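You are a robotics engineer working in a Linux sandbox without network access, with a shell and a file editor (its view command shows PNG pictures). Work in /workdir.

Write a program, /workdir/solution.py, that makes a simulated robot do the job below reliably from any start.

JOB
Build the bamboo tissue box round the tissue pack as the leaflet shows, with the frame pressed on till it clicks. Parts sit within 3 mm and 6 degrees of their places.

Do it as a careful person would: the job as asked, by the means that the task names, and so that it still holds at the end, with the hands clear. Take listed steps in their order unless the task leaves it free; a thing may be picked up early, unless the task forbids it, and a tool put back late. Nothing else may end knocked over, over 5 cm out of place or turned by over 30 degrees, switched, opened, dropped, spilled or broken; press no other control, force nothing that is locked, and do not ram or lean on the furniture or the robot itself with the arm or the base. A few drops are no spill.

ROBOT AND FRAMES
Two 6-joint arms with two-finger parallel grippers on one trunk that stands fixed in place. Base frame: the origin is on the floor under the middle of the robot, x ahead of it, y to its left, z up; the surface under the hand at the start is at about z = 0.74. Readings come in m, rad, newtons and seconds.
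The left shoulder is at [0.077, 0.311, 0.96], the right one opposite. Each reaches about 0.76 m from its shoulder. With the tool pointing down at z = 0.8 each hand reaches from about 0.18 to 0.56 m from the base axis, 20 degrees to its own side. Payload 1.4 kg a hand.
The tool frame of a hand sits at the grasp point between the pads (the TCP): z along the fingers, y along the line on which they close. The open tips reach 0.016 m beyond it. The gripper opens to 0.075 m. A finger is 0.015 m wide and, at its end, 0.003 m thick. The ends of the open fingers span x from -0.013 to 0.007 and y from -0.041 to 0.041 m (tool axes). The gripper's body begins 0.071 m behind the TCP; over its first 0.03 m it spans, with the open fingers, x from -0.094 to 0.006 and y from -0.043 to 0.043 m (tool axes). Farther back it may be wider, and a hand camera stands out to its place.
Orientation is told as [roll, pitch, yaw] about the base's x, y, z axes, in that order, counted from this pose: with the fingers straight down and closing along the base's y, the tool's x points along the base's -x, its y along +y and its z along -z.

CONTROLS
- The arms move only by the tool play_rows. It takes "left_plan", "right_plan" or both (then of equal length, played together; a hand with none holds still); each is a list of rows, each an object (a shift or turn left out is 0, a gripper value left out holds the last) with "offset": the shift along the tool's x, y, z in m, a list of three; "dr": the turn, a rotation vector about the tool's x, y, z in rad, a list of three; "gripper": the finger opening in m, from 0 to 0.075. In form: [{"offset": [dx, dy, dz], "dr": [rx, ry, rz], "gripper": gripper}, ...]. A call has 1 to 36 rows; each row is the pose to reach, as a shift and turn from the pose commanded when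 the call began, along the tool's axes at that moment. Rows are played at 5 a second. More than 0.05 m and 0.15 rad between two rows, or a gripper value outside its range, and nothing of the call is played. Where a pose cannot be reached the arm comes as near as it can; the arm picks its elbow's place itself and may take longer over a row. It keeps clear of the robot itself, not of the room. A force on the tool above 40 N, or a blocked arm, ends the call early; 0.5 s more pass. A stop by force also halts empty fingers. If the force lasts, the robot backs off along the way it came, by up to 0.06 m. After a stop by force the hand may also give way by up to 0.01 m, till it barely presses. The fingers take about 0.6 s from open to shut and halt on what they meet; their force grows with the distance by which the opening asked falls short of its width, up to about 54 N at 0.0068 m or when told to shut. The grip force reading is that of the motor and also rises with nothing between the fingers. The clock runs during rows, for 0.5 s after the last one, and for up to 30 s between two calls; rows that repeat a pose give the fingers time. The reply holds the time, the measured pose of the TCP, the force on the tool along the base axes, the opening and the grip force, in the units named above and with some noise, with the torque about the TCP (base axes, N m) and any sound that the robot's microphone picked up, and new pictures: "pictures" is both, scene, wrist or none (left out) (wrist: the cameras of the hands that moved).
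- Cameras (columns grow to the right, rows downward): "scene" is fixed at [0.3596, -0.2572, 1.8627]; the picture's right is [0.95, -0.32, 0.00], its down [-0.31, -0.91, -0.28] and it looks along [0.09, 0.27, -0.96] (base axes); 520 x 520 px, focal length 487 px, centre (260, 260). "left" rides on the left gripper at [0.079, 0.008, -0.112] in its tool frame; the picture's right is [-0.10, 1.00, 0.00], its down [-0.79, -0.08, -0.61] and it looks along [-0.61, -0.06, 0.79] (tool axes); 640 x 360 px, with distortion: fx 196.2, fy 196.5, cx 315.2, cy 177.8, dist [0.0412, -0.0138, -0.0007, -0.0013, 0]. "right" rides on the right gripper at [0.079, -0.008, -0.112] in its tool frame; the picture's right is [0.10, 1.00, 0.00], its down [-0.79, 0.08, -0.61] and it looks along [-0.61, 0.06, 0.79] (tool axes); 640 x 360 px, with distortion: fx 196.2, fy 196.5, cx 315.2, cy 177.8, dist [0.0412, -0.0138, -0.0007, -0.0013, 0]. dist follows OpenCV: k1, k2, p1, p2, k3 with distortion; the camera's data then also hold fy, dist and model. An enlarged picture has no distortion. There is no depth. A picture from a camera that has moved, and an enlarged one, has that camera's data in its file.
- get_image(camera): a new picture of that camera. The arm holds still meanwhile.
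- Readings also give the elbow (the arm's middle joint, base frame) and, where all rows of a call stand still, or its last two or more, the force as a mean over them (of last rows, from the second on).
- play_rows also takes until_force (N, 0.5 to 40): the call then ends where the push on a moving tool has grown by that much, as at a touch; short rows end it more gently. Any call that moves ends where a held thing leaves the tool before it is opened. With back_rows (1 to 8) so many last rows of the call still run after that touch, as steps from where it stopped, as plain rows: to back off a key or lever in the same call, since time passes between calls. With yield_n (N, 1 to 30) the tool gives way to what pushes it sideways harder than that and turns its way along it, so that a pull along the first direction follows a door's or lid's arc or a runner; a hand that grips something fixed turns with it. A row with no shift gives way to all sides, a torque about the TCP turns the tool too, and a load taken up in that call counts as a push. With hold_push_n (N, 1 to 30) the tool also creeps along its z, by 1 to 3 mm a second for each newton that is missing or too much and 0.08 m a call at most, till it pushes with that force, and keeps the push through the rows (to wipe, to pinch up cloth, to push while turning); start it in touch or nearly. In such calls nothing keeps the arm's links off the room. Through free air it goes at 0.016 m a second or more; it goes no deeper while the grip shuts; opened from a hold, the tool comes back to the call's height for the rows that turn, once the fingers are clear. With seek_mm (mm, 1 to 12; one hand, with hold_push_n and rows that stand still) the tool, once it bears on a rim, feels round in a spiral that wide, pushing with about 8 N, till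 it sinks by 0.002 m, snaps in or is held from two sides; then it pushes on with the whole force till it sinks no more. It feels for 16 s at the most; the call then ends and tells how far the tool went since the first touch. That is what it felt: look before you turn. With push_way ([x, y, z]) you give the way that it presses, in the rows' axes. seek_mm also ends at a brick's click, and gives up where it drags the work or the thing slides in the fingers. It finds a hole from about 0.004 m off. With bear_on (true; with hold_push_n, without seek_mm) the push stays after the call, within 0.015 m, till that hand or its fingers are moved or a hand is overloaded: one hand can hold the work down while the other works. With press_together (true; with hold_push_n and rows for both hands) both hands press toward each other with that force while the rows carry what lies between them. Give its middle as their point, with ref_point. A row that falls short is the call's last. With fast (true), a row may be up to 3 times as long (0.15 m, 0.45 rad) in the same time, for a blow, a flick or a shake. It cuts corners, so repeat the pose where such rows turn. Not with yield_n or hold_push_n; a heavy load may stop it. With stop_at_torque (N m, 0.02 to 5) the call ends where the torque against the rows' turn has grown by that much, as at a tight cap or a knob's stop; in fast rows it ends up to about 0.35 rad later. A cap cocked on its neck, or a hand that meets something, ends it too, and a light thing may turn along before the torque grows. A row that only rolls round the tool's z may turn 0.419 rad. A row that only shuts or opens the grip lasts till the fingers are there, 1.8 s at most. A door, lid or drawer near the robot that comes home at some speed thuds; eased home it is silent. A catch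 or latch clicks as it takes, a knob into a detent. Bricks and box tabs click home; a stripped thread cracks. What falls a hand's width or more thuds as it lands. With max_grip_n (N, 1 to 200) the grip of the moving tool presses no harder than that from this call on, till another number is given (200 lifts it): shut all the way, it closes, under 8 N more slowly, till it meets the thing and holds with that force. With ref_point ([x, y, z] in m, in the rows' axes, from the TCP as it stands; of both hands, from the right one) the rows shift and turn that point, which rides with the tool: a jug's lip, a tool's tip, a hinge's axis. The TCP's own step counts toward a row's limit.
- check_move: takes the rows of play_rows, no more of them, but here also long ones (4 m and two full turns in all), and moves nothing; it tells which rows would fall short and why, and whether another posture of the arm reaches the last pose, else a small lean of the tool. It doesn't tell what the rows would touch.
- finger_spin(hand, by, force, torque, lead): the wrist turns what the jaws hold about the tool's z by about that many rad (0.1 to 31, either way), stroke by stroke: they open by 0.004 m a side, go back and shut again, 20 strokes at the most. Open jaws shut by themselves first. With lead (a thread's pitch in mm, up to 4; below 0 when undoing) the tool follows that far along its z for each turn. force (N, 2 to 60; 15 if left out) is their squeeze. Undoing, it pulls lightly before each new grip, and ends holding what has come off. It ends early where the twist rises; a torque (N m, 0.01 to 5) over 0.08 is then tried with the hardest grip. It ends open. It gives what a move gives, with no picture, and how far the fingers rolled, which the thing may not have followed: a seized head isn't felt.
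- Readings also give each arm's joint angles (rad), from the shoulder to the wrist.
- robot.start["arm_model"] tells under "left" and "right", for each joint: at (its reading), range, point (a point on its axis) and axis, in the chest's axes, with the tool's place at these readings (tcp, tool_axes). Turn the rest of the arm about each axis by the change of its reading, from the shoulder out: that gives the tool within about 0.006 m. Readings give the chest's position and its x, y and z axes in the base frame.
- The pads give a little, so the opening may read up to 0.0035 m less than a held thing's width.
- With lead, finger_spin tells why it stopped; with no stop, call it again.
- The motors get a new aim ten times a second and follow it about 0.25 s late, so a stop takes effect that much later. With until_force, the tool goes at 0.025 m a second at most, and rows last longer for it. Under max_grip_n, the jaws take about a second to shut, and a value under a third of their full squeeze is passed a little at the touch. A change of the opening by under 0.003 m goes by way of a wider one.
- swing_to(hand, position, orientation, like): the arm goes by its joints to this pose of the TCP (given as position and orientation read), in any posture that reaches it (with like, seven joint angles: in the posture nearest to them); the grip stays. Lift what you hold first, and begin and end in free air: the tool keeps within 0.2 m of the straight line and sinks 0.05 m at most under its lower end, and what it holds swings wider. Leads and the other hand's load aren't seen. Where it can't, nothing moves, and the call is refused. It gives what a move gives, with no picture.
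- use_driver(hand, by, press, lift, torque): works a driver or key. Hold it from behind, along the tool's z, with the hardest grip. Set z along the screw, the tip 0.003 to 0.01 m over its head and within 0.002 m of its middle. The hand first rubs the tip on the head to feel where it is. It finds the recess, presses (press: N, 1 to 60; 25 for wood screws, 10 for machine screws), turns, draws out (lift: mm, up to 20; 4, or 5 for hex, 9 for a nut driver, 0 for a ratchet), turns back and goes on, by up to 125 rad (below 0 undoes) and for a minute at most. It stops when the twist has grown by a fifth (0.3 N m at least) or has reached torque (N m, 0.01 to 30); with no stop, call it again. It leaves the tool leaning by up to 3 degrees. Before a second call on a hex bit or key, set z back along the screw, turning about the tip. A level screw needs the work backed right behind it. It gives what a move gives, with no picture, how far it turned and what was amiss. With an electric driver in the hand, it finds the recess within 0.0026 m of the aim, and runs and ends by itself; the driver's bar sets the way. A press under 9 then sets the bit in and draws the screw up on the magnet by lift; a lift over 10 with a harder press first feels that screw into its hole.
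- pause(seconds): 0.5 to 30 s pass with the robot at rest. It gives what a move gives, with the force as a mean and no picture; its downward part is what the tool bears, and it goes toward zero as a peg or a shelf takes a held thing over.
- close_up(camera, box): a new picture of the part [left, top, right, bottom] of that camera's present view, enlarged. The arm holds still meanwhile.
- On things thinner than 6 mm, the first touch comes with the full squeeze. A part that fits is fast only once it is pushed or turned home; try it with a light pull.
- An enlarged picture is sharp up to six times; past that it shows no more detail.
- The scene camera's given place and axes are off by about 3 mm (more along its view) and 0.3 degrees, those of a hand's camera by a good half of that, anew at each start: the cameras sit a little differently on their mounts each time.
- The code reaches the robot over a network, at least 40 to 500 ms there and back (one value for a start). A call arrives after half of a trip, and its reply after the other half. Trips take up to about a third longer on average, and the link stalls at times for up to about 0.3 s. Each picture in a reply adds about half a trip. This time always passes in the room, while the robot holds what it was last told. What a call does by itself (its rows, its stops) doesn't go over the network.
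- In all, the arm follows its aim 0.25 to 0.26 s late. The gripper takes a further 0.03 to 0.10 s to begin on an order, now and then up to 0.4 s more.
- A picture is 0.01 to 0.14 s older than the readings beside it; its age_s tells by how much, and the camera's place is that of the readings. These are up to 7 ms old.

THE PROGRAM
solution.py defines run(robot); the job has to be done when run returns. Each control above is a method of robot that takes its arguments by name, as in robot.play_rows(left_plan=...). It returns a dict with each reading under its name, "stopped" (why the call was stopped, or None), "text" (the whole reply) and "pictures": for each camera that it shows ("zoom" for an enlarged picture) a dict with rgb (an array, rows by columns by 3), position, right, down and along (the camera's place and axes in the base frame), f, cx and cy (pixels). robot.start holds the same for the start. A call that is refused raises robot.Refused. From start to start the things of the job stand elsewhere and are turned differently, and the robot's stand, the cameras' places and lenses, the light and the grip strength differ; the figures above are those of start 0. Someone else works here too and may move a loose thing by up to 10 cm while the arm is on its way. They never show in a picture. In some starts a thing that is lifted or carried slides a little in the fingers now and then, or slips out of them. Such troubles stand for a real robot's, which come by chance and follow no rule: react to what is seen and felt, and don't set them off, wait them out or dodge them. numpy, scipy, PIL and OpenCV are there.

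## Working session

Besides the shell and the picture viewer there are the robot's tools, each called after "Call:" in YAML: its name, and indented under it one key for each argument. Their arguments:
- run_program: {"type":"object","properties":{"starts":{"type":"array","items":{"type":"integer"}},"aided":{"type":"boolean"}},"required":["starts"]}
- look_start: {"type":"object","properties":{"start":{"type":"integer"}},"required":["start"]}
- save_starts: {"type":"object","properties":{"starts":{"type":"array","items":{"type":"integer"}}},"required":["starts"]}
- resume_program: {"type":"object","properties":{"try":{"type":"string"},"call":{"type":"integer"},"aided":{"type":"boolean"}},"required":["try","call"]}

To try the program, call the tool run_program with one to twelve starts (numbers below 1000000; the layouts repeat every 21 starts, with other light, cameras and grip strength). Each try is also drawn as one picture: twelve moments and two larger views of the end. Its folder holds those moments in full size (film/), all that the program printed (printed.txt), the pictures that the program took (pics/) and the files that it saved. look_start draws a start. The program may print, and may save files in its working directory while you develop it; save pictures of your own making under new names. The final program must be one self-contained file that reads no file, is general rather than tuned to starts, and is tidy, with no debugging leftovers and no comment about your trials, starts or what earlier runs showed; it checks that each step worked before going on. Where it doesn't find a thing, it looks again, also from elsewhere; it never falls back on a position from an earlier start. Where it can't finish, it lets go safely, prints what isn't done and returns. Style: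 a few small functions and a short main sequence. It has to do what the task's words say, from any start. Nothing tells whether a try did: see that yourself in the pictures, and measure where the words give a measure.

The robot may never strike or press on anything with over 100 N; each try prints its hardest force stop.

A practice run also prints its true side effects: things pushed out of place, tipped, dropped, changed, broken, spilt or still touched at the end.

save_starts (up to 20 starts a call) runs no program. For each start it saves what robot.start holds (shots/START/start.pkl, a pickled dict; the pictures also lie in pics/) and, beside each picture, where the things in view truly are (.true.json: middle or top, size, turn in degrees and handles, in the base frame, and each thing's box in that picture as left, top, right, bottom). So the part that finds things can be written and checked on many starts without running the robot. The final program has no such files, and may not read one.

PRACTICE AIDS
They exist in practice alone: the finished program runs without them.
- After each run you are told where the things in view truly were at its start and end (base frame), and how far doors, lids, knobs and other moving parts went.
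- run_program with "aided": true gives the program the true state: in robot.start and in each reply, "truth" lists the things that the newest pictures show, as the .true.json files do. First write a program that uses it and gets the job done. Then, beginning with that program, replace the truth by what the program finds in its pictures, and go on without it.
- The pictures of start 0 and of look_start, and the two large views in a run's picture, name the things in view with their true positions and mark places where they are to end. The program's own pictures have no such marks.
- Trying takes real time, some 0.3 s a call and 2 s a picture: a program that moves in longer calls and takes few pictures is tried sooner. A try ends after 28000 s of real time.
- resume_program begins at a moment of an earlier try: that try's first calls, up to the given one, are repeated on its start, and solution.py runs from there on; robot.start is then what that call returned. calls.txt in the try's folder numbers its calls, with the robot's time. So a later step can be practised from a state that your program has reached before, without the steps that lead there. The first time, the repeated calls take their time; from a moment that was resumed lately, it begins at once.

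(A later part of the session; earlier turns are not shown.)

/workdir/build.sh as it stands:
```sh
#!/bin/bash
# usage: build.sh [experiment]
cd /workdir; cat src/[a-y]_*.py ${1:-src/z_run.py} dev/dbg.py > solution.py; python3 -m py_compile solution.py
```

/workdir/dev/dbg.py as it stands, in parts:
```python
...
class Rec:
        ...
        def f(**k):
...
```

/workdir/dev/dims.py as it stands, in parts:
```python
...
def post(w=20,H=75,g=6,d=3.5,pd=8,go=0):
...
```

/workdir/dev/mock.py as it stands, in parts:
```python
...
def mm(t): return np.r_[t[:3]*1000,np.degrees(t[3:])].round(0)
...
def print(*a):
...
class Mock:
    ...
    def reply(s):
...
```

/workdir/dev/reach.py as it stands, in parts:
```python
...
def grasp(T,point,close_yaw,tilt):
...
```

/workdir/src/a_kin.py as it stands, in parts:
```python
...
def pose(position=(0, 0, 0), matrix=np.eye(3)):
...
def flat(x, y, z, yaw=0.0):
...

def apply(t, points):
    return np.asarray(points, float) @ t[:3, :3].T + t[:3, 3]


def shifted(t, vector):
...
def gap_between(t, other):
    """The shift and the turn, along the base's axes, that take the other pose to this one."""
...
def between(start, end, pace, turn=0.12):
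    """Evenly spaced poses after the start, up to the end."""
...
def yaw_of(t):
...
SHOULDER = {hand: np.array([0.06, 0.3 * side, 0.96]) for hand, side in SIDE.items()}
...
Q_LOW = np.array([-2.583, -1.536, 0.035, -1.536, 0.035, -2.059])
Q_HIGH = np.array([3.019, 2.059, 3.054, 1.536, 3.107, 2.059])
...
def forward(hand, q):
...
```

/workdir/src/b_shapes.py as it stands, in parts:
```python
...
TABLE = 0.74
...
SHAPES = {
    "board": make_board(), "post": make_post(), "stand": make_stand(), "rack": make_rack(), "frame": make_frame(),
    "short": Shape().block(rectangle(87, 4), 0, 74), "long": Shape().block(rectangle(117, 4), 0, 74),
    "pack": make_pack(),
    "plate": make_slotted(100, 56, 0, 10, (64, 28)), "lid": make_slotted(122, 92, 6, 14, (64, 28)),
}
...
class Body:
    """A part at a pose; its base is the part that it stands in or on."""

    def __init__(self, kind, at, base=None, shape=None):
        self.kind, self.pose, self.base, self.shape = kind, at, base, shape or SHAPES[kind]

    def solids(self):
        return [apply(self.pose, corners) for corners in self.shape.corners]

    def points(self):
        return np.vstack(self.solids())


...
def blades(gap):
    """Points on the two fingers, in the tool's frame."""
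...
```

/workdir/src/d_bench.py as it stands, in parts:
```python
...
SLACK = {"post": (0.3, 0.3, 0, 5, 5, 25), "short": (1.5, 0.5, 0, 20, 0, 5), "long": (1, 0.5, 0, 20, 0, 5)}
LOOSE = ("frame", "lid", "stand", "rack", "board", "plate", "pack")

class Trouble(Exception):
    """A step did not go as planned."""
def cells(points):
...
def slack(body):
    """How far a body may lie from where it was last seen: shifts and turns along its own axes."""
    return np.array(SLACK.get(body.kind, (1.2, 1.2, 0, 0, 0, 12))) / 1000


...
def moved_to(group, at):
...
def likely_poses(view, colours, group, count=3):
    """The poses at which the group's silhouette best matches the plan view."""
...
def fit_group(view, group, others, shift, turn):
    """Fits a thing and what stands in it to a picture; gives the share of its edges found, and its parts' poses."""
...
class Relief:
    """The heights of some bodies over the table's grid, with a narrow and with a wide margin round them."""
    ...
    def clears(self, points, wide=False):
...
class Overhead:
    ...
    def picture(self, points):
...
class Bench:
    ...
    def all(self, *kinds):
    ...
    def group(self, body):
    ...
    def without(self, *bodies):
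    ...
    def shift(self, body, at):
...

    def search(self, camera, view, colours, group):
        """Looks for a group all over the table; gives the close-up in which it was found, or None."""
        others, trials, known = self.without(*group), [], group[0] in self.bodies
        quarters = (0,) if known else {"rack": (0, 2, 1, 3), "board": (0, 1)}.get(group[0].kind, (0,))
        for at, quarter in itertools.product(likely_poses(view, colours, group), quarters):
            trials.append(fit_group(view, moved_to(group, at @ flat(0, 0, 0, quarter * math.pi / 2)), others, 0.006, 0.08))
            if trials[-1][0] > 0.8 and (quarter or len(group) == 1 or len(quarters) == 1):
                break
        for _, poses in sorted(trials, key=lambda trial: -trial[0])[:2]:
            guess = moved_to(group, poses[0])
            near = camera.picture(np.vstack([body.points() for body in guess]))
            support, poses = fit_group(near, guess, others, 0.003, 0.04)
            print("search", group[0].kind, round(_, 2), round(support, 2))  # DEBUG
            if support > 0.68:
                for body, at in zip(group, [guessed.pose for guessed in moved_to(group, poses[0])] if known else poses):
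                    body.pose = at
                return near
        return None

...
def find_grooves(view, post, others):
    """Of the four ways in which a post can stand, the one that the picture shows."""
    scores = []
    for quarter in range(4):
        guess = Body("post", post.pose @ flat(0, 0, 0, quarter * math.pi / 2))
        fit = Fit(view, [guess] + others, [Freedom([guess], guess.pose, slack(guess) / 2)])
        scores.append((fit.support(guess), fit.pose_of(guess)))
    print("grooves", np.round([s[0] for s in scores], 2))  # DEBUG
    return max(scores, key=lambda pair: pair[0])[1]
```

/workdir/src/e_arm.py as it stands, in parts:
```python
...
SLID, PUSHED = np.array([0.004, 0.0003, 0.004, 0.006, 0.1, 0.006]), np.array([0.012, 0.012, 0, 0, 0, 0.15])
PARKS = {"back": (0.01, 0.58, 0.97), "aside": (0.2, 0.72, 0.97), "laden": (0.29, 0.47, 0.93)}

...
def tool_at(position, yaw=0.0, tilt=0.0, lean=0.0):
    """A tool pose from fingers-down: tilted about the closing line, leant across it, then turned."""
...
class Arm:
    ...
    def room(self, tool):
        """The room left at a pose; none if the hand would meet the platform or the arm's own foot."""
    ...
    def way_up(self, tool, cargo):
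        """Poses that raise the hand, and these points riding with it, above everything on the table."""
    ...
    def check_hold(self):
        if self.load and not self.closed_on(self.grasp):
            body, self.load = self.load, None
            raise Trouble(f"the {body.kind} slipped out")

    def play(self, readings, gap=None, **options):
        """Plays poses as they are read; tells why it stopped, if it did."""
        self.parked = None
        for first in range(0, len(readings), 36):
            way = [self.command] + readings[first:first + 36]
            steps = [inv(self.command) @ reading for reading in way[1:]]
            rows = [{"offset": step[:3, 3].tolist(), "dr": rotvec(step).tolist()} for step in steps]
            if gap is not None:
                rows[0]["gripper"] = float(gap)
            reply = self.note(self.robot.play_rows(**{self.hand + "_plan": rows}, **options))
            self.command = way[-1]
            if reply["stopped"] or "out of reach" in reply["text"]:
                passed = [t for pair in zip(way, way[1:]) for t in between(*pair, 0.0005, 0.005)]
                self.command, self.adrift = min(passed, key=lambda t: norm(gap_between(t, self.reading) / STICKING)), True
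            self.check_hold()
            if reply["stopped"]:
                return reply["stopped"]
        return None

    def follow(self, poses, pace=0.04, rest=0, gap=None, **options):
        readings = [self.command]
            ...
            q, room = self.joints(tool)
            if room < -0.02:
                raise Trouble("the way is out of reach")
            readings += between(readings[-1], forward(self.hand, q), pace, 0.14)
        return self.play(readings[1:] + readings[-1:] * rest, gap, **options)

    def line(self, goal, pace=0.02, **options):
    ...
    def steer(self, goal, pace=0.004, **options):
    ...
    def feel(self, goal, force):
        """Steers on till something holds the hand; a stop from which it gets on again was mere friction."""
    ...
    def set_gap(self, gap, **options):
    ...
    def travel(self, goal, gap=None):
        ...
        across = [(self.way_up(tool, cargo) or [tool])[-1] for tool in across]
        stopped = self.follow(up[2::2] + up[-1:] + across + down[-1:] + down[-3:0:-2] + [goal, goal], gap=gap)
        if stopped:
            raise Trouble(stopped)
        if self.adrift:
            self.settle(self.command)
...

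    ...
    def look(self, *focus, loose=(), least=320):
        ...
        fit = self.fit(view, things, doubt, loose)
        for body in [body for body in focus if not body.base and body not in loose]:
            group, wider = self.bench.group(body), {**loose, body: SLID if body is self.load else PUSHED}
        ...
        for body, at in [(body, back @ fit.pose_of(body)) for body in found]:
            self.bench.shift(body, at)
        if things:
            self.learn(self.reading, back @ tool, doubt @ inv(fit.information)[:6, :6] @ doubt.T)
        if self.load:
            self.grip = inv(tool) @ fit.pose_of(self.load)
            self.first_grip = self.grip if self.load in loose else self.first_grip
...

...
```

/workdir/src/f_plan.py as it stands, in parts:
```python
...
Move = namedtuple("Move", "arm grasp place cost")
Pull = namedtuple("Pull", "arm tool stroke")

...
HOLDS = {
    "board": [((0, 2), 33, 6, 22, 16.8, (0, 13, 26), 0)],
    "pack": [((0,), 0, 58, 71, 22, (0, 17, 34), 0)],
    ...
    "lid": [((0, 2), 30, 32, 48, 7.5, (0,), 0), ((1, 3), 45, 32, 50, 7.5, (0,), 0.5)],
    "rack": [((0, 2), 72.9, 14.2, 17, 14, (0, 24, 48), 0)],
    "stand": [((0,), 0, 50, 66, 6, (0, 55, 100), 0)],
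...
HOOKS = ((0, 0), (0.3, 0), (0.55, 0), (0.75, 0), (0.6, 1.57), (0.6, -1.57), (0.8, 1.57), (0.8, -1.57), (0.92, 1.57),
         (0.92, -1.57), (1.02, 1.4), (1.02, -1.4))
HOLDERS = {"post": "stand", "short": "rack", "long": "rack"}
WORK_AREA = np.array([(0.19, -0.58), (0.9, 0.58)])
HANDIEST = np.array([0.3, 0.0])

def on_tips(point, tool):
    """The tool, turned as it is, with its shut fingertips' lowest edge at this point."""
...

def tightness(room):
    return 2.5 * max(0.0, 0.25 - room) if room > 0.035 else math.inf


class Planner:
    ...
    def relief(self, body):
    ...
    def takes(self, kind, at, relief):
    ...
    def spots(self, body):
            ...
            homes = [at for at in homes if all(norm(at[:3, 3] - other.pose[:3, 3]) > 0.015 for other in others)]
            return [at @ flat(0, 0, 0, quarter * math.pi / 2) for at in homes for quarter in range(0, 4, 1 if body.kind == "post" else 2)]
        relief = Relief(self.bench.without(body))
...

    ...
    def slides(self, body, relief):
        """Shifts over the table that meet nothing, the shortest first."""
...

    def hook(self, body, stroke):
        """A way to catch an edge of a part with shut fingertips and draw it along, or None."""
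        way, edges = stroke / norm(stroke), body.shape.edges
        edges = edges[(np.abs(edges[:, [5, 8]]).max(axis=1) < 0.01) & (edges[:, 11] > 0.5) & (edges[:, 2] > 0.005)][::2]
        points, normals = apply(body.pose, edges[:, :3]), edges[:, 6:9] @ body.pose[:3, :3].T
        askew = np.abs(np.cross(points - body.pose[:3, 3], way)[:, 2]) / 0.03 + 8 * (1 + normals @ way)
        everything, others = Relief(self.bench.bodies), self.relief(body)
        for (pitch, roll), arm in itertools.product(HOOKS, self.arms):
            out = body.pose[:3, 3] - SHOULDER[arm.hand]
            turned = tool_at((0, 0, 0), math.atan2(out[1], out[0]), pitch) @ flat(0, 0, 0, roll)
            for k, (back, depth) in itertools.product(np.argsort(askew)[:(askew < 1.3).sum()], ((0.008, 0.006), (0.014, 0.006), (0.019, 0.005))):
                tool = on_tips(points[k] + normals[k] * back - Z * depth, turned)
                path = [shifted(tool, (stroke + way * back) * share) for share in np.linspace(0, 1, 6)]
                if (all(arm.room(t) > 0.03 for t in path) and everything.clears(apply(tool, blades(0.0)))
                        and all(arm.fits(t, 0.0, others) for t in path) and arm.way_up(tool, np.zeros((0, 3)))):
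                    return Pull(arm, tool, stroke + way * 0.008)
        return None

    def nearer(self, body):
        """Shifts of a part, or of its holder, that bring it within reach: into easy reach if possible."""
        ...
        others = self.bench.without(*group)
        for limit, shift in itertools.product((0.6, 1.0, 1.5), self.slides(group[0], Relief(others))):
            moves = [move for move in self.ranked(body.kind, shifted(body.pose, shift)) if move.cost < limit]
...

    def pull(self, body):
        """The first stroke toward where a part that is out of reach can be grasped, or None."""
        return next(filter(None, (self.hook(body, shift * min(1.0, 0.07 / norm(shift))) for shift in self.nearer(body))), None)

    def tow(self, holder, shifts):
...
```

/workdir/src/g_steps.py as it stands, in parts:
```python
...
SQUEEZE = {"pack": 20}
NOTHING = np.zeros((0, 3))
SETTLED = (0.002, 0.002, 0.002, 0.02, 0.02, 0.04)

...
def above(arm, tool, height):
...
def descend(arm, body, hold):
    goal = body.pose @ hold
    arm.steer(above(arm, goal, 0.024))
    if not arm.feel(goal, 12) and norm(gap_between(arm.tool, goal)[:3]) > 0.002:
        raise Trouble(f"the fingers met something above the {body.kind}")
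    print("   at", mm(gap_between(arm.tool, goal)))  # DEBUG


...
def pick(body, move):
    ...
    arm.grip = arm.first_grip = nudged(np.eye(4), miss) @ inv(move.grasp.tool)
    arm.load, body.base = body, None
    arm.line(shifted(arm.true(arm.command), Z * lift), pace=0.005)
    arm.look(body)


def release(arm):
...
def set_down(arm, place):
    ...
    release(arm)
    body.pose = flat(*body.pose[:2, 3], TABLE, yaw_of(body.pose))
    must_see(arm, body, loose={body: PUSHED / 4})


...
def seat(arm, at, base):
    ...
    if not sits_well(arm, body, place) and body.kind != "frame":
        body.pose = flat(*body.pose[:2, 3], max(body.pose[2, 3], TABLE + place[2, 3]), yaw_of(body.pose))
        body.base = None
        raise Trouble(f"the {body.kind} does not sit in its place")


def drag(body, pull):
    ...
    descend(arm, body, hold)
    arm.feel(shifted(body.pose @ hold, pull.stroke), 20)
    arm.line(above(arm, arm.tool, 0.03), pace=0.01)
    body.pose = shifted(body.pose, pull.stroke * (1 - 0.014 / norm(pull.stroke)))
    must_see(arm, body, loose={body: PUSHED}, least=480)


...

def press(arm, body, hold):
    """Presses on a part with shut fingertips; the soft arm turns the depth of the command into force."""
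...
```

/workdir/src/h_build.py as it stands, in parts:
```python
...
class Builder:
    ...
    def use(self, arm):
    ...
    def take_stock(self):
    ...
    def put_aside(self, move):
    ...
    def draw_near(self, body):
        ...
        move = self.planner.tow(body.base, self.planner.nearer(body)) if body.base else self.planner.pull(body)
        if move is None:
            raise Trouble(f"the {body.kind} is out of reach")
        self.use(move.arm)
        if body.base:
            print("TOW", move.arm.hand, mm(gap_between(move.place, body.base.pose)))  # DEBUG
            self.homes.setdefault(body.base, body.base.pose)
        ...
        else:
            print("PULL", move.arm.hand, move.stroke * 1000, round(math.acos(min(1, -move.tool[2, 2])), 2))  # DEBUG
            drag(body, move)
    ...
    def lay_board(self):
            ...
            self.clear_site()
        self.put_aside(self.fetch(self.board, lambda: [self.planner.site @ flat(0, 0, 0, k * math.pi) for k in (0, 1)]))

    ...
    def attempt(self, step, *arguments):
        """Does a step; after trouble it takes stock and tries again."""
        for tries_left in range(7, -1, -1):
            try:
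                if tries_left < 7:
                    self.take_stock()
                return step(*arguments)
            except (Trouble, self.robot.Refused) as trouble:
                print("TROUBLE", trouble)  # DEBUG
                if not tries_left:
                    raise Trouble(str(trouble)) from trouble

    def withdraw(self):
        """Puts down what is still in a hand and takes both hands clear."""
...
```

```bash
cd /workdir; python3 - <<'E'
import re
def sub(fn, old, new, n=1):
    s=open(fn).read(); assert s.count(old)>=1,(fn,old); assert n!=1 or s.count(old)==1,(fn,old,s.count(old)); open(fn,'w').write(s.replace(old,new))

# --- shapes
sub('src/b_shapes.py','''    """A part at a pose; its base is the part that it stands in or on."""

    def __init__(self, kind, at, base=None, shape=None):
        self.kind, self.pose, self.base, self.shape = kind, at, base, shape or SHAPES[kind]
''','''    """A part at a pose; its base is the part that it stands in or on. One that has fallen may lie askew."""

    def __init__(self, kind, at, base=None, shape=None):
        self.kind, self.pose, self.base, self.shape = kind, at, base, shape or SHAPES[kind]
        self.fallen = False
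''')

# --- bench
sub('src/d_bench.py','''    return np.array(SLACK.get(body.kind, (1.2, 1.2, 0, 0, 0, 12))) / 1000
''','''    return np.array(FALLEN if body.fallen else SLACK.get(body.kind, (1.2, 1.2, 0, 0, 0, 12))) / 1000


def levelled(at, height=TABLE):
    return flat(*at[:2, 3], height, yaw_of(at))
''')
sub('src/d_bench.py','''LOOSE = (''','''FALLEN = (5, 5, 5, 60, 60, 80)
LOOSE = (''')
sub('src/d_bench.py','''    def search(self, camera, view, colours, group):
        """Looks for a group all over the table; gives the close-up in which it was found, or None."""
        others, trials, known = self.without(*group), [], group[0] in self.bodies
        quarters = (0,) if known else {"rack": (0, 2, 1, 3), "board": (0, 1)}.get(group[0].kind, (0,))
        for at, quarter in itertools.product(likely_poses(view, colours, group), quarters):
            trials.append(fit_group(view, moved_to(group, at @ flat(0, 0, 0, quarter * math.pi / 2)), others, 0.006, 0.08))
            if trials[-1][0] > 0.8 and (quarter or len(group) == 1 or len(quarters) == 1):
                break
        for _, poses in sorted(trials, key=lambda trial: -trial[0])[:2]:
            guess = moved_to(group, poses[0])
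            near = camera.picture(np.vstack([body.points() for body in guess]))
            support, poses = fit_group(near, guess, others, 0.003, 0.04)
            print("search", group[0].kind, round(_, 2), round(support, 2))  # DEBUG
            if support > 0.68:
''','''    def drop(self, body):
        """Takes a part to have fallen straight down on what lies under it."""
        rows, columns = cells(body.points()).T
        below = Relief(self.without(body)).narrow[rows.min():rows.max() + 1, columns.min():columns.max() + 1]
        body.pose, body.base, body.fallen = levelled(body.pose, np.median(below[below < body.pose[2, 3] + 0.002])), None, True

    def search(self, camera, view, colours, group):
        """Looks for a group all over the table; gives the close-up in which it was found, or None."""
        others, known, kind, trials = self.without(*group), group[0] in self.bodies, group[0].kind, []
        quarters, halves = (0, 1) if kind in ("rack", "board") else (0,), (0, 2) if kind == "rack" and not known else (0,)
        for at in likely_poses(view, colours, moved_to(group, levelled(group[0].pose))):
            trials += [fit_group(view, moved_to(group, turned(at, k)), others, 0.006, 0.08) for k in quarters]
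            if max(support for support, _ in trials) > 0.8:
                break
        for _, (at, *_) in sorted(trials, key=lambda trial: -trial[0])[:2]:
            near = camera.picture(np.vstack([body.points() for body in moved_to(group, at)]))
            fits = [fit_group(near, moved_to(group, turned(at, k)), others, 0.003, 0.04) for k in halves]
            support, poses = max(fits, key=lambda trial: trial[0])
            print("search", kind, np.round([t[0] for t in trials], 2), np.round([t[0] for t in fits], 2))  # DEBUG
            if support > 0.68:
''')
sub('src/a_kin.py','''def apply(t, points):''','''def turned(t, quarters):
    return t @ flat(0, 0, 0, quarters * math.pi / 2)


def apply(t, points):''')
sub('src/d_bench.py','''Body("post", post.pose @ flat(0, 0, 0, quarter * math.pi / 2))''','''Body("post", turned(post.pose, quarter))''')

# --- arm
sub('src/e_arm.py','''"aside": (0.2, 0.72, 0.97)''','''"aside": (0.19, 0.67, 0.95)''')
sub('src/e_arm.py','''            body, self.load = self.load, None
            raise Trouble(f"the {body.kind} slipped out")
''','''            body, self.load = self.load, None
            self.bench.drop(body)
            self.set_gap(self.grasp.gap)
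            raise Trouble(f"the {body.kind} slipped out")
''')
sub('src/e_arm.py','''            if reply["stopped"] or "out of reach" in reply["text"]:
''','''            if "is now the measured one" in reply["text"]:
                self.command, self.adrift = self.reading, True
            elif reply["stopped"] or "out of reach" in reply["text"]:
''')
sub('src/e_arm.py','''            if room < -0.02:
                raise Trouble("the way is out of reach")
            readings += between(readings[-1], forward(self.hand, q), pace, 0.14)
''','''            if room < -0.1:
                raise Trouble("the way is out of reach")
            readings += between(readings[-1], forward(self.hand, np.clip(q, Q_LOW, Q_HIGH)), pace, 0.14)
''')
sub('src/e_arm.py','''        stopped = self.follow(up[2::2] + up[-1:] + across + down[-1:] + down[-3:0:-2] + [goal, goal], gap=gap)
        if stopped:
            raise Trouble(stopped)
''','''        rise, onward = up[2::2] + up[-1:], across + down[-1:] + down[-3:0:-2] + [goal, goal]
        if gap is None or len(up) == 1:
            stopped = self.follow(rise + onward, gap=gap)
        else:
            stopped = self.follow(rise) or self.follow(onward, gap=gap)
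        if stopped:
            raise Trouble(stopped)
''')
sub('src/e_arm.py','''            self.bench.shift(body, at)
        if things:
''','''            self.bench.shift(body, at)
            if body.fallen and body in focus and np.abs(body.points() - apply(levelled(at), np.vstack(body.shape.corners))).max() < 0.005:
                body.pose, body.fallen = levelled(at), False
        if things:
''')
sub('src/e_arm.py','''        for body in [body for body in focus if not body.base and body not in loose]:''','''        for body in [body for body in focus if not body.base and not body.fallen and body not in loose]:''')

# --- plan
sub('src/f_plan.py','''"board": [((0, 2), 33, 6, 22, 16.8, (0, 13, 26), 0)],''','''"board": [((0,), 0, 72, 75, 16, (0, 10, 20), 0), ((0, 2), 33, 6, 22, 16.8, (0, 13, 26), 0.6)],''')
sub('src/f_plan.py','''"rack": [((0, 2), 72.9, 14.2, 17, 14,''','''"rack": [((0, 2), 72.9, 14.2, 16.5, 13.5,''')
E
grep -n "heard\|stopped in" runs/017_*/out.txt | sed -e 's/.*\(stopped in row\) [0-9]* ([a-z ]*)//' -e 's/.*heard/heard/' | cut -c1-260 | sed -e 's/[0-9.]\+ N/N/' | sort | uniq -c | sort -rn | head -20
```

```text
     91 : the force on the tool changed by as much as was asked; the commanded pose now lies on the row's line, as far along as the tool got"]
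      5 heard: snap']
      5 : the held thing left the tool; the commanded pose is now the measured one']
      3 : the held thing left the tool; the commanded pose is now the measured one
      2 : the force on the tool passed its limit at N (the readings are from after the stop); the commanded pose is now the measured one']
      1 heard: thud']
      1 : the held thing left the tool; the commanded pose is now the measured oneNot done: lay the floor board, set the tissue pack, plug in the posts, lay the press plate, slide in the short panels, slide in the long panels, set the frame, press the frame home, se
```

```bash
cd /workdir; cat > dev/sub.py <<'E'
def sub(fn, old, new, n=1):
    fn='/workdir/src/'+[f for f in __import__('os').listdir('/workdir/src') if f.startswith(fn+'_')][0] if len(fn)==1 else fn
    s=open(fn).read(); assert s.count(old)>=1,(fn,old); assert n!=1 or s.count(old)==1,(fn,old,s.count(old)); open(fn,'w').write(s.replace(old,new))
E
python3 - <<'E'
exec(open('dev/sub.py').read())
sub('f',''', ((0, 2), 33, 6, 22, 16.8, (0, 13, 26), 0.6)],''','''],''')
sub('f','''"arm tool stroke")''','''"arm tool stroke press")''')
sub('f','''HOLDERS = {''','''INSETS = {"board": 0.015, "plate": 0.008, "frame": 0.01, "lid": 0.02}
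HOLDERS = {''')
sub('f','''    def hook(self, body, stroke):
        """A way to catch an edge of a part with shut fingertips and draw it along, or None."""
        way, edges = stroke / norm(stroke), body.shape.edges
        edges = edges[(np.abs(edges[:, [5, 8]]).max(axis=1) < 0.01) & (edges[:, 11] > 0.5) & (edges[:, 2] > 0.005)][::2]
        points, normals = apply(body.pose, edges[:, :3]), edges[:, 6:9] @ body.pose[:3, :3].T
        askew = np.abs(np.cross(points - body.pose[:3, 3], way)[:, 2]) / 0.03 + 8 * (1 + normals @ way)
        everything, others = Relief(self.bench.bodies), self.relief(body)
        for (pitch, roll), arm in itertools.product(HOOKS, self.arms):
            out = body.pose[:3, 3] - SHOULDER[arm.hand]
            turned = tool_at((0, 0, 0), math.atan2(out[1], out[0]), pitch) @ flat(0, 0, 0, roll)
            for k, (back, depth) in itertools.product(np.argsort(askew)[:(askew < 1.3).sum()], ((0.008, 0.006), (0.014, 0.006), (0.019, 0.005))):
                tool = on_tips(points[k] + normals[k] * back - Z * depth, turned)
                path = [shifted(tool, (stroke + way * back) * share) for share in np.linspace(0, 1, 6)]
                if (all(arm.room(t) > 0.03 for t in path) and everything.clears(apply(tool, blades(0.0)))
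                        and all(arm.fits(t, 0.0, others) for t in path) and arm.way_up(tool, np.zeros((0, 3)))):
                    return Pull(arm, tool, stroke + way * 0.008)
        return None
''','''    def hook(self, body, stroke, touches):
        """A way to put shut fingertips at one of these points on a part and draw it along, or None."""
        everything, others = Relief(self.bench.bodies), self.relief(body)
        for (pitch, roll), arm in itertools.product(HOOKS, self.arms):
            out = body.pose[:3, 3] - SHOULDER[arm.hand]
            slanted = tool_at((0, 0, 0), math.atan2(out[1], out[0]), pitch) @ flat(0, 0, 0, roll)
            for point, idle, press in touches(body, stroke / norm(stroke)):
                tool, whole = on_tips(point, slanted), stroke * (1 + idle / norm(stroke))
                path = [shifted(tool, whole * share) for share in np.linspace(0, 1, 6)]
                if (all(arm.room(t) > 0.03 for t in path) and everything.clears(apply(tool, blades(0.0)))
                        and all(arm.fits(t, 0.0, others) for t in path) and arm.way_up(tool, NOTHING)):
                    return Pull(arm, tool, whole, press)
        return None
''')
sub('f','''def tightness(room):''','''def rims(body, way):
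    """Points along a part's top edges, their outward normals, and how far they lie beside its middle."""
    edges = body.shape.edges
    edges = edges[(np.abs(edges[:, [5, 8]]).max(axis=1) < 0.01) & (edges[:, 11] > 0.5) & (edges[:, 2] > 0.005)][::2]
    points = apply(body.pose, edges[:, :3])
    return points, edges[:, 6:9] @ body.pose[:3, :3].T, np.abs(np.cross(points - body.pose[:3, 3], way)[:, 2])


def behind_edges(body, way):
    """Points behind the edges that face away, each with its idle travel and no pressing."""
    points, normals, aside = rims(body, way)
    askew = aside / 0.03 + 8 * (1 + normals @ way)
    for k, (back, depth) in itertools.product(np.argsort(askew)[:(askew < 1.3).sum()], ((0.008, 0.006), (0.014, 0.006), (0.019, 0.005))):
        yield points[k] + normals[k] * back - Z * depth, back, 0.0


def on_top(body, way):
    """Points on the near side of a flat part's top, where pressing fingertips take it along by friction."""
    points, normals, aside = rims(body, way)
    for k in np.argsort(5 * aside - points @ way)[:3] if body.kind in INSETS else ():
        yield points[k] - normals[k] * INSETS[body.kind] + Z * 0.0005, 0.005, 0.007


def tightness(room):''')
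sub('f','''HANDIEST = np''','''NOTHING = np.zeros((0, 3))
HANDIEST = np''')
sub('g','''NOTHING = np.zeros((0, 3))
''','')
sub('f','''itertools.product((0.6, 1.0, 1.5), self.slides''','''itertools.product((0.35, 0.6, 1.0, 1.5), self.slides''')
sub('f','''        return next(filter(None, (self.hook(body, shift * min(1.0, 0.07 / norm(shift))) for shift in self.nearer(body))), None)
''','''        strokes = [shift * min(1.0, 0.07 / norm(shift)) for shift in itertools.islice(self.nearer(body), 12)]
        pulls = (self.hook(body, stroke, touches) for touches in TOUCHES for stroke in strokes)
        return next(filter(None, pulls), None)
''')
sub('f','''def tightness(room):''','''TOUCHES = (behind_edges, on_top)


def tightness(room):''')
sub('f','''            return [at @ flat(0, 0, 0, quarter * math.pi / 2) for at in homes''','''            return [turned(at, quarter) for at in homes''')
sub('g','''    goal = body.pose @ hold
    arm.steer(above(arm, goal, 0.024))
    if not arm.feel(goal, 12) and norm(gap_between(arm.tool, goal)[:3]) > 0.002:
        raise Trouble(f"the fingers met something above the {body.kind}")
    print("   at", mm(gap_between(arm.tool, goal)))  # DEBUG
''','''    """Lowers the fingers round a part; if one of them lands on it, they try again a little to either side."""
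    for aside in (0, 0.001, -0.001, 0.002, -0.002):
        goal = body.pose @ hold @ pose(Y * aside)
        arm.steer(above(arm, goal, 0.011 if aside else 0.024))
        arm.feel(goal, 12)
        miss = gap_between(arm.tool, goal)
        print("   at", mm(miss), body.kind, aside)  # DEBUG
        if miss[2] < 0.0032:
            return
        arm.steer(above(arm, goal, miss[2] + 0.006))
        if miss[2] > 0.009:
            break
    raise Trouble(f"the fingers met something above the {body.kind}")
''')
sub('g','''    arm.load, body.base = body, None
''','''    arm.load, body.base, body.fallen = body, None, False
''')
sub('g','''    body.pose = flat(*body.pose[:2, 3], TABLE, yaw_of(body.pose))
''','''    body.pose = levelled(body.pose)
''')
sub('g','''        body.pose = flat(*body.pose[:2, 3], max(body.pose[2, 3], TABLE + place[2, 3]), yaw_of(body.pose))
        body.base = None
''','''        body.pose, body.base, body.fallen = levelled(body.pose, max(body.pose[2, 3], TABLE + place[2, 3])), None, True
''')
sub('g','''    arm.feel(shifted(body.pose @ hold, pull.stroke), 20)
    arm.line(above(arm, arm.tool, 0.03), pace=0.01)
    body.pose = shifted(body.pose, pull.stroke * (1 - 0.014 / norm(pull.stroke)))
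''','''    start = shifted(body.pose @ hold, -Z * pull.press)
    arm.steer(start)
    arm.feel(shifted(start, pull.stroke), 20)
    arm.line(above(arm, arm.tool, 0.03), pace=0.01)
    body.pose = shifted(body.pose, pull.stroke * (1 - 0.012 / norm(pull.stroke)))
''')
sub('g','''def press(arm, body, hold):''','''def let_go(arm):
    """Lowers what the hand holds till it rests on something, and opens."""
    body = arm.load
    arm.feel(shifted(arm.tool, Z * (TABLE - body.points()[:, 2].min())), 8)
    release(arm)
    arm.bench.drop(body)


def press(arm, body, hold):''')
sub('h','''            if move is None:
                raise Trouble(f"no spot is free for the {body.kind}")
            self.put_aside(move)
        self.use(None)
''','''            if move:
                self.put_aside(move)
            else:
                let_go(takes[0].arm)
        self.use(None)
''')
sub('h','''        for tries_left in range(7, -1, -1):
            try:
                if tries_left < 7:
                    self.take_stock()
                return step(*arguments)
            except (Trouble, self.robot.Refused) as trouble:
                print("TROUBLE", trouble)  # DEBUG
                if not tries_left:
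                    raise Trouble(str(trouble)) from trouble
''','''        troubles = []
        while len(troubles) < 7 and not any(troubles.count(trouble) > 3 for trouble in troubles):
            try:
                if troubles:
                    self.take_stock()
                return step(*arguments)
            except (Trouble, self.robot.Refused) as trouble:
                print("TROUBLE", trouble)  # DEBUG
                troubles.append(str(trouble))
        raise Trouble(troubles[-1])
''')
sub('h','''round(math.acos(min(1, -move.tool[2, 2])), 2))  # DEBUG''','''round(math.acos(min(1, -move.tool[2, 2])), 2), move.press)  # DEBUG''')
sub('h','''[self.planner.site @ flat(0, 0, 0, k * math.pi) for k in (0, 1)]''','''[turned(self.planner.site, k) for k in (0, 2)]''')
E
export OMP_NUM_THREADS=1 OPENBLAS_NUM_THREADS=1
(python3 dev/mock.py 0 1 2 3 4 5 6 7 8 9 > /tmp/m1.txt 2>&1 &) ; python3 dev/mock.py 10 11 12 13 14 15 16 17 18 19 > /tmp/m2.txt 2>&1 & sleep 5
cat > dev/e11.py <<'E'
def run(robot):
    global TOUCHES
    TOUCHES=(on_top,)
    B=Builder(robot)
    B.attempt(B.find_kit)
    B.attempt(B.lay_board)
    for k in ('lid','plate','frame'):
        body=B.bench.all(k)[0]
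        if body.pose[0,3]<0.55: continue
        way=next((w for w in B.planner.slides(body,B.planner.relief(body)) if norm(w)>0.055 and w[0]<-0.04),None)
        if way is None: continue
        p=B.planner.hook(body,way,on_top)
        print('PULL',k,body.pose[:2,3],way,p and (p.arm.hand,round(math.acos(min(1, -p.tool[2, 2])), 2)))
        if p:
            B.use(p.arm)
            try: drag(body,p)
            except Trouble as t: print('TROUBLE',t); B.take_stock()
    B.withdraw()
E
./build.sh dev/e11.py
```

```text
(no output)
```

Call:
run_program:
  starts: [28,23,36,26,21,33]
  aided: true

```text
start 28: the program ran to its end; ended at 232 s after 85 calls; force stops 0; side effects: none; picture: runs/018_start28/film.png
truly, at the start (base frame, m): floor board middle [0.396, 0.004, 0.751], turned -155.0 degrees; grooved post middle [0.444, 0.332, 0.794], turned -75.0 degrees; grooved post middle [0.458, 0.279, 0.794], turned 15.0 degrees; grooved post middle [0.473, 0.226, 0.794], turned 15.0 degrees; grooved post middle [0.487, 0.173, 0.794], turned 105.0 degrees; short panel middle [0.457, -0.237, 0.783], turned -70.0 degrees; short panel middle [0.496, -0.222, 0.783], turned -70.0 degrees; long panel middle [0.536, -0.208, 0.783], turned -70.0 degrees; long panel middle [0.575, -0.193, 0.783], turned -70.0 degrees; tissue pack middle [0.604, -0.031, 0.765], turned 96.0 degrees; press plate middle [0.72, 0.333, 0.745], turned -80.0 degrees; slotted lid middle [0.755, 0.088, 0.747], turned -57.0 degrees; box frame middle [0.753, -0.174, 0.746], turned 88.0 degrees; post stand middle [0.466, 0.252, 0.749], turned -75.0 degrees
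truly, at the end (base frame, m): floor board middle [0.3, 0.002, 0.751], turned -135.0 degrees; grooved post middle [0.444, 0.332, 0.794], turned -75.0 degrees; grooved post middle [0.458, 0.279, 0.794], turned 15.0 degrees; grooved post middle [0.473, 0.226, 0.794], turned 15.0 degrees; grooved post middle [0.487, 0.173, 0.794], turned 105.0 degrees; short panel middle [0.457, -0.237, 0.783], turned -70.0 degrees; short panel middle [0.496, -0.222, 0.783], turned -70.0 degrees; long panel middle [0.536, -0.208, 0.783], turned -70.0 degrees; long panel middle [0.575, -0.193, 0.783], turned -70.0 degrees; tissue pack middle [0.604, -0.031, 0.765], turned 96.0 degrees; press plate middle [0.72, 0.333, 0.745], turned -80.0 degrees; slotted lid middle [0.755, 0.088, 0.747], turned -57.0 degrees; box frame middle [0.753, -0.174, 0.746], turned 88.0 degrees

start 23: the program ran to its end; ended at 251 s after 104 calls; force stops 0; side effects: none; picture: runs/018_start23/film.png
truly, at the start (base frame, m): floor board middle [0.474, -0.057, 0.751], turned 163.0 degrees; grooved post middle [0.599, 0.261, 0.794], turned -126.0 degrees; grooved post middle [0.567, 0.217, 0.794], turned -36.0 degrees; grooved post middle [0.534, 0.172, 0.794], turned -36.0 degrees; grooved post middle [0.502, 0.127, 0.794], turned 54.0 degrees; short panel middle [0.401, -0.255, 0.783], turned -76.0 degrees; short panel middle [0.441, -0.245, 0.783], turned -76.0 degrees; long panel middle [0.482, -0.235, 0.783], turned -76.0 degrees; long panel middle [0.523, -0.225, 0.783], turned -76.0 degrees; tissue pack middle [0.678, -0.143, 0.765], turned 47.0 degrees; press plate middle [0.711, 0.251, 0.745], turned 101.0 degrees; slotted lid middle [0.759, 0.066, 0.747], turned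 -88.0 degrees; box frame middle [0.575, -0.442, 0.746], turned -40.0 degrees; panel rack middle [0.462, -0.24, 0.75], turned -76.0 degrees; post stand middle [0.55, 0.194, 0.749], turned -126.0 degrees
truly, at the end (base frame, m): floor board middle [0.302, -0.002, 0.751], turned -135.0 degrees; grooved post middle [0.599, 0.261, 0.794], turned -126.0 degrees; grooved post middle [0.567, 0.217, 0.794], turned -36.0 degrees; grooved post middle [0.534, 0.172, 0.794], turned -36.0 degrees; grooved post middle [0.502, 0.127, 0.794], turned 54.0 degrees; short panel middle [0.401, -0.255, 0.783], turned -76.0 degrees; short panel middle [0.441, -0.245, 0.783], turned -76.0 degrees; long panel middle [0.482, -0.235, 0.783], turned -76.0 degrees; long panel middle [0.523, -0.225, 0.783], turned -76.0 degrees; tissue pack middle [0.678, -0.143, 0.765], turned 47.0 degrees; press plate middle [0.711, 0.251, 0.745], turned 101.0 degrees; slotted lid middle [0.759, 0.066, 0.747], turned -88.0 degrees; box frame middle [0.547, -0.427, 0.746], turned -42.0 degrees

start 36: the program ran to its end; ended at 300 s after 114 calls; force stops 0; side effects: none; picture: runs/018_start36/film.png
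truly, at the start (base frame, m): floor board middle [0.478, -0.103, 0.751], turned -151.0 degrees; grooved post middle [0.52, 0.195, 0.794], turned -78.0 degrees; grooved post middle [0.532, 0.141, 0.794], turned 12.0 degrees; grooved post middle [0.544, 0.087, 0.794], turned 12.0 degrees; grooved post middle [0.556, 0.034, 0.794], turned 102.0 degrees; short panel middle [0.394, -0.307, 0.783], turned -79.0 degrees; short panel middle [0.436, -0.298, 0.783], turned -79.0 degrees; long panel middle [0.477, -0.29, 0.783], turned -79.0 degrees; long panel middle [0.518, -0.282, 0.783], turned -79.0 degrees; tissue pack middle [0.678, -0.037, 0.765], turned 49.0 degrees; press plate middle [0.278, 0.019, 0.745], turned -54.0 degrees; slotted lid middle [0.752, 0.171, 0.747], turned -106.0 degrees; box frame middle [0.43, -0.457, 0.746], turned 177.0 degrees; panel rack middle [0.456, -0.294, 0.75], turned -79.0 degrees; post stand middle [0.538, 0.114, 0.749], turned -78.0 degrees
truly, at the end (base frame, m): floor board middle [0.296, -0.006, 0.751], turned -135.0 degrees; grooved post middle [0.52, 0.195, 0.794], turned -78.0 degrees; grooved post middle [0.532, 0.141, 0.794], turned 12.0 degrees; grooved post middle [0.544, 0.087, 0.794], turned 12.0 degrees; grooved post middle [0.556, 0.034, 0.794], turned 102.0 degrees; short panel middle [0.394, -0.307, 0.783], turned -79.0 degrees; short panel middle [0.436, -0.298, 0.783], turned -79.0 degrees; long panel middle [0.477, -0.29, 0.783], turned -79.0 degrees; long panel middle [0.518, -0.282, 0.783], turned -79.0 degrees; tissue pack middle [0.678, -0.037, 0.765], turned 49.0 degrees; press plate middle [0.416, 0.195, 0.745], turned 60.0 degrees; slotted lid middle [0.752, 0.171, 0.747], turned -106.0 degrees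; box frame middle [0.43, -0.457, 0.746], turned 177.0 degrees

start 26: the program ran to its end; ended at 287 s after 101 calls; force stops 0; side effects: none; picture: runs/018_start26/film.png
truly, at the start (base frame, m): floor board middle [0.478, 0.133, 0.751], turned -118.0 degrees; grooved post middle [0.356, 0.436, 0.794], turned -65.0 degrees; grooved post middle [0.379, 0.386, 0.794], turned 25.0 degrees; grooved post middle [0.403, 0.336, 0.794], turned 25.0 degrees; grooved post middle [0.426, 0.286, 0.794], turned 115.0 degrees; short panel middle [0.515, -0.116, 0.783], turned -81.0 degrees; short panel middle [0.556, -0.11, 0.783], turned -81.0 degrees; long panel middle [0.598, -0.103, 0.783], turned -81.0 degrees; long panel middle [0.639, -0.097, 0.783], turned -81.0 degrees; tissue pack middle [0.634, 0.312, 0.765], turned -115.0 degrees; press plate middle [0.527, 0.406, 0.745], turned -102.0 degrees; slotted lid middle [0.664, 0.164, 0.747], turned 84.0 degrees; box frame middle [0.546, -0.289, 0.746], turned 7.0 degrees; post stand middle [0.391, 0.361, 0.749], turned -65.0 degrees
truly, at the end (base frame, m): floor board middle [0.299, 0.006, 0.751], turned -135.0 degrees; grooved post middle [0.356, 0.436, 0.794], turned -65.0 degrees; grooved post middle [0.379, 0.386, 0.794], turned 25.0 degrees; grooved post middle [0.403, 0.336, 0.794], turned 25.0 degrees; grooved post middle [0.426, 0.286, 0.794], turned 115.0 degrees; short panel middle [0.515, -0.116, 0.783], turned -81.0 degrees; short panel middle [0.556, -0.11, 0.783], turned -81.0 degrees; long panel middle [0.598, -0.103, 0.783], turned -81.0 degrees; long panel middle [0.639, -0.097, 0.783], turned -81.0 degrees; tissue pack middle [0.634, 0.312, 0.765], turned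 -115.0 degrees; press plate middle [0.527, 0.406, 0.745], turned -102.0 degrees; slotted lid middle [0.649, 0.171, 0.747], turned 89.0 degrees; box frame middle [0.542, -0.286, 0.746], turned 8.0 degrees

start 21: the program ran to its end; ended at 305 s after 122 calls; force stops 0; side effects: none; picture: runs/018_start21/film.png
truly, at the start (base frame, m): floor board middle [0.537, 0.045, 0.751], turned 155.0 degrees; grooved post middle [0.408, 0.348, 0.794], turned -77.0 degrees; grooved post middle [0.421, 0.294, 0.794], turned 13.0 degrees; grooved post middle [0.434, 0.241, 0.794], turned 13.0 degrees; grooved post middle [0.446, 0.187, 0.794], turned 103.0 degrees; short panel middle [0.464, -0.153, 0.783], turned -115.0 degrees; short panel middle [0.503, -0.17, 0.783], turned -115.0 degrees; long panel middle [0.541, -0.188, 0.783], turned -115.0 degrees; long panel middle [0.579, -0.205, 0.783], turned -115.0 degrees; tissue pack middle [0.717, 0.124, 0.765], turned 113.0 degrees; press plate middle [0.554, 0.342, 0.745], turned -4.0 degrees; slotted lid middle [0.758, -0.108, 0.747], turned 142.0 degrees; box frame middle [0.564, -0.369, 0.746], turned 174.0 degrees; post stand middle [0.427, 0.268, 0.749], turned -77.0 degrees; panel rack middle [0.522, -0.179, 0.75], turned -115.0 degrees
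truly, at the end (base frame, m): floor board middle [0.293, -0.002, 0.751], turned -135.0 degrees; grooved post middle [0.408, 0.348, 0.794], turned -77.0 degrees; grooved post middle [0.421, 0.294, 0.794], turned 13.0 degrees; grooved post middle [0.434, 0.241, 0.794], turned 13.0 degrees; grooved post middle [0.446, 0.187, 0.794], turned 103.0 degrees; short panel middle [0.464, -0.153, 0.783], turned -115.0 degrees; short panel middle [0.503, -0.17, 0.783], turned -115.0 degrees; long panel middle [0.541, -0.188, 0.783], turned -115.0 degrees; long panel middle [0.579, -0.205, 0.783], turned -115.0 degrees; tissue pack middle [0.717, 0.124, 0.765], turned 113.0 degrees; press plate middle [0.52, 0.375, 0.745], turned -4.0 degrees; slotted lid middle [0.758, -0.108, 0.747], turned 142.0 degrees; box frame middle [0.542, -0.355, 0.746], turned 174.0 degrees

start 33: the program ran to its end; ended at 269 s after 106 calls; force stops 0; side effects: none; picture: runs/018_start33/film.png
truly, at the start (base frame, m): floor board middle [0.322, -0.024, 0.751], turned 163.0 degrees; grooved post middle [0.49, 0.313, 0.794], turned -75.0 degrees; grooved post middle [0.504, 0.26, 0.794], turned 15.0 degrees; grooved post middle [0.518, 0.206, 0.794], turned 15.0 degrees; grooved post middle [0.532, 0.153, 0.794], turned 105.0 degrees; short panel middle [0.488, -0.199, 0.783], turned -88.0 degrees; short panel middle [0.53, -0.197, 0.783], turned -88.0 degrees; long panel middle [0.572, -0.195, 0.783], turned -88.0 degrees; long panel middle [0.614, -0.194, 0.783], turned -88.0 degrees; tissue pack middle [0.665, 0.329, 0.765], turned 145.0 degrees; press plate middle [0.503, 0.452, 0.745], turned 81.0 degrees; slotted lid middle [0.621, 0.013, 0.747], turned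 -101.0 degrees; box frame middle [0.614, -0.364, 0.746], turned -84.0 degrees; post stand middle [0.511, 0.233, 0.749], turned -75.0 degrees
truly, at the end (base frame, m): floor board middle [0.304, -0.002, 0.751], turned -135.0 degrees; grooved post middle [0.49, 0.313, 0.794], turned -75.0 degrees; grooved post middle [0.504, 0.26, 0.794], turned 15.0 degrees; grooved post middle [0.518, 0.206, 0.794], turned 15.0 degrees; grooved post middle [0.532, 0.153, 0.794], turned 105.0 degrees; short panel middle [0.488, -0.199, 0.783], turned -88.0 degrees; short panel middle [0.53, -0.197, 0.783], turned -88.0 degrees; long panel middle [0.572, -0.195, 0.783], turned -88.0 degrees; long panel middle [0.614, -0.194, 0.783], turned -88.0 degrees; tissue pack middle [0.665, 0.329, 0.765], turned 145.0 degrees; press plate middle [0.503, 0.452, 0.745], turned 81.0 degrees; slotted lid middle [0.61, 0.022, 0.747], turned -98.0 degrees; box frame middle [0.611, -0.364, 0.746], turned -84.0 degrees
```

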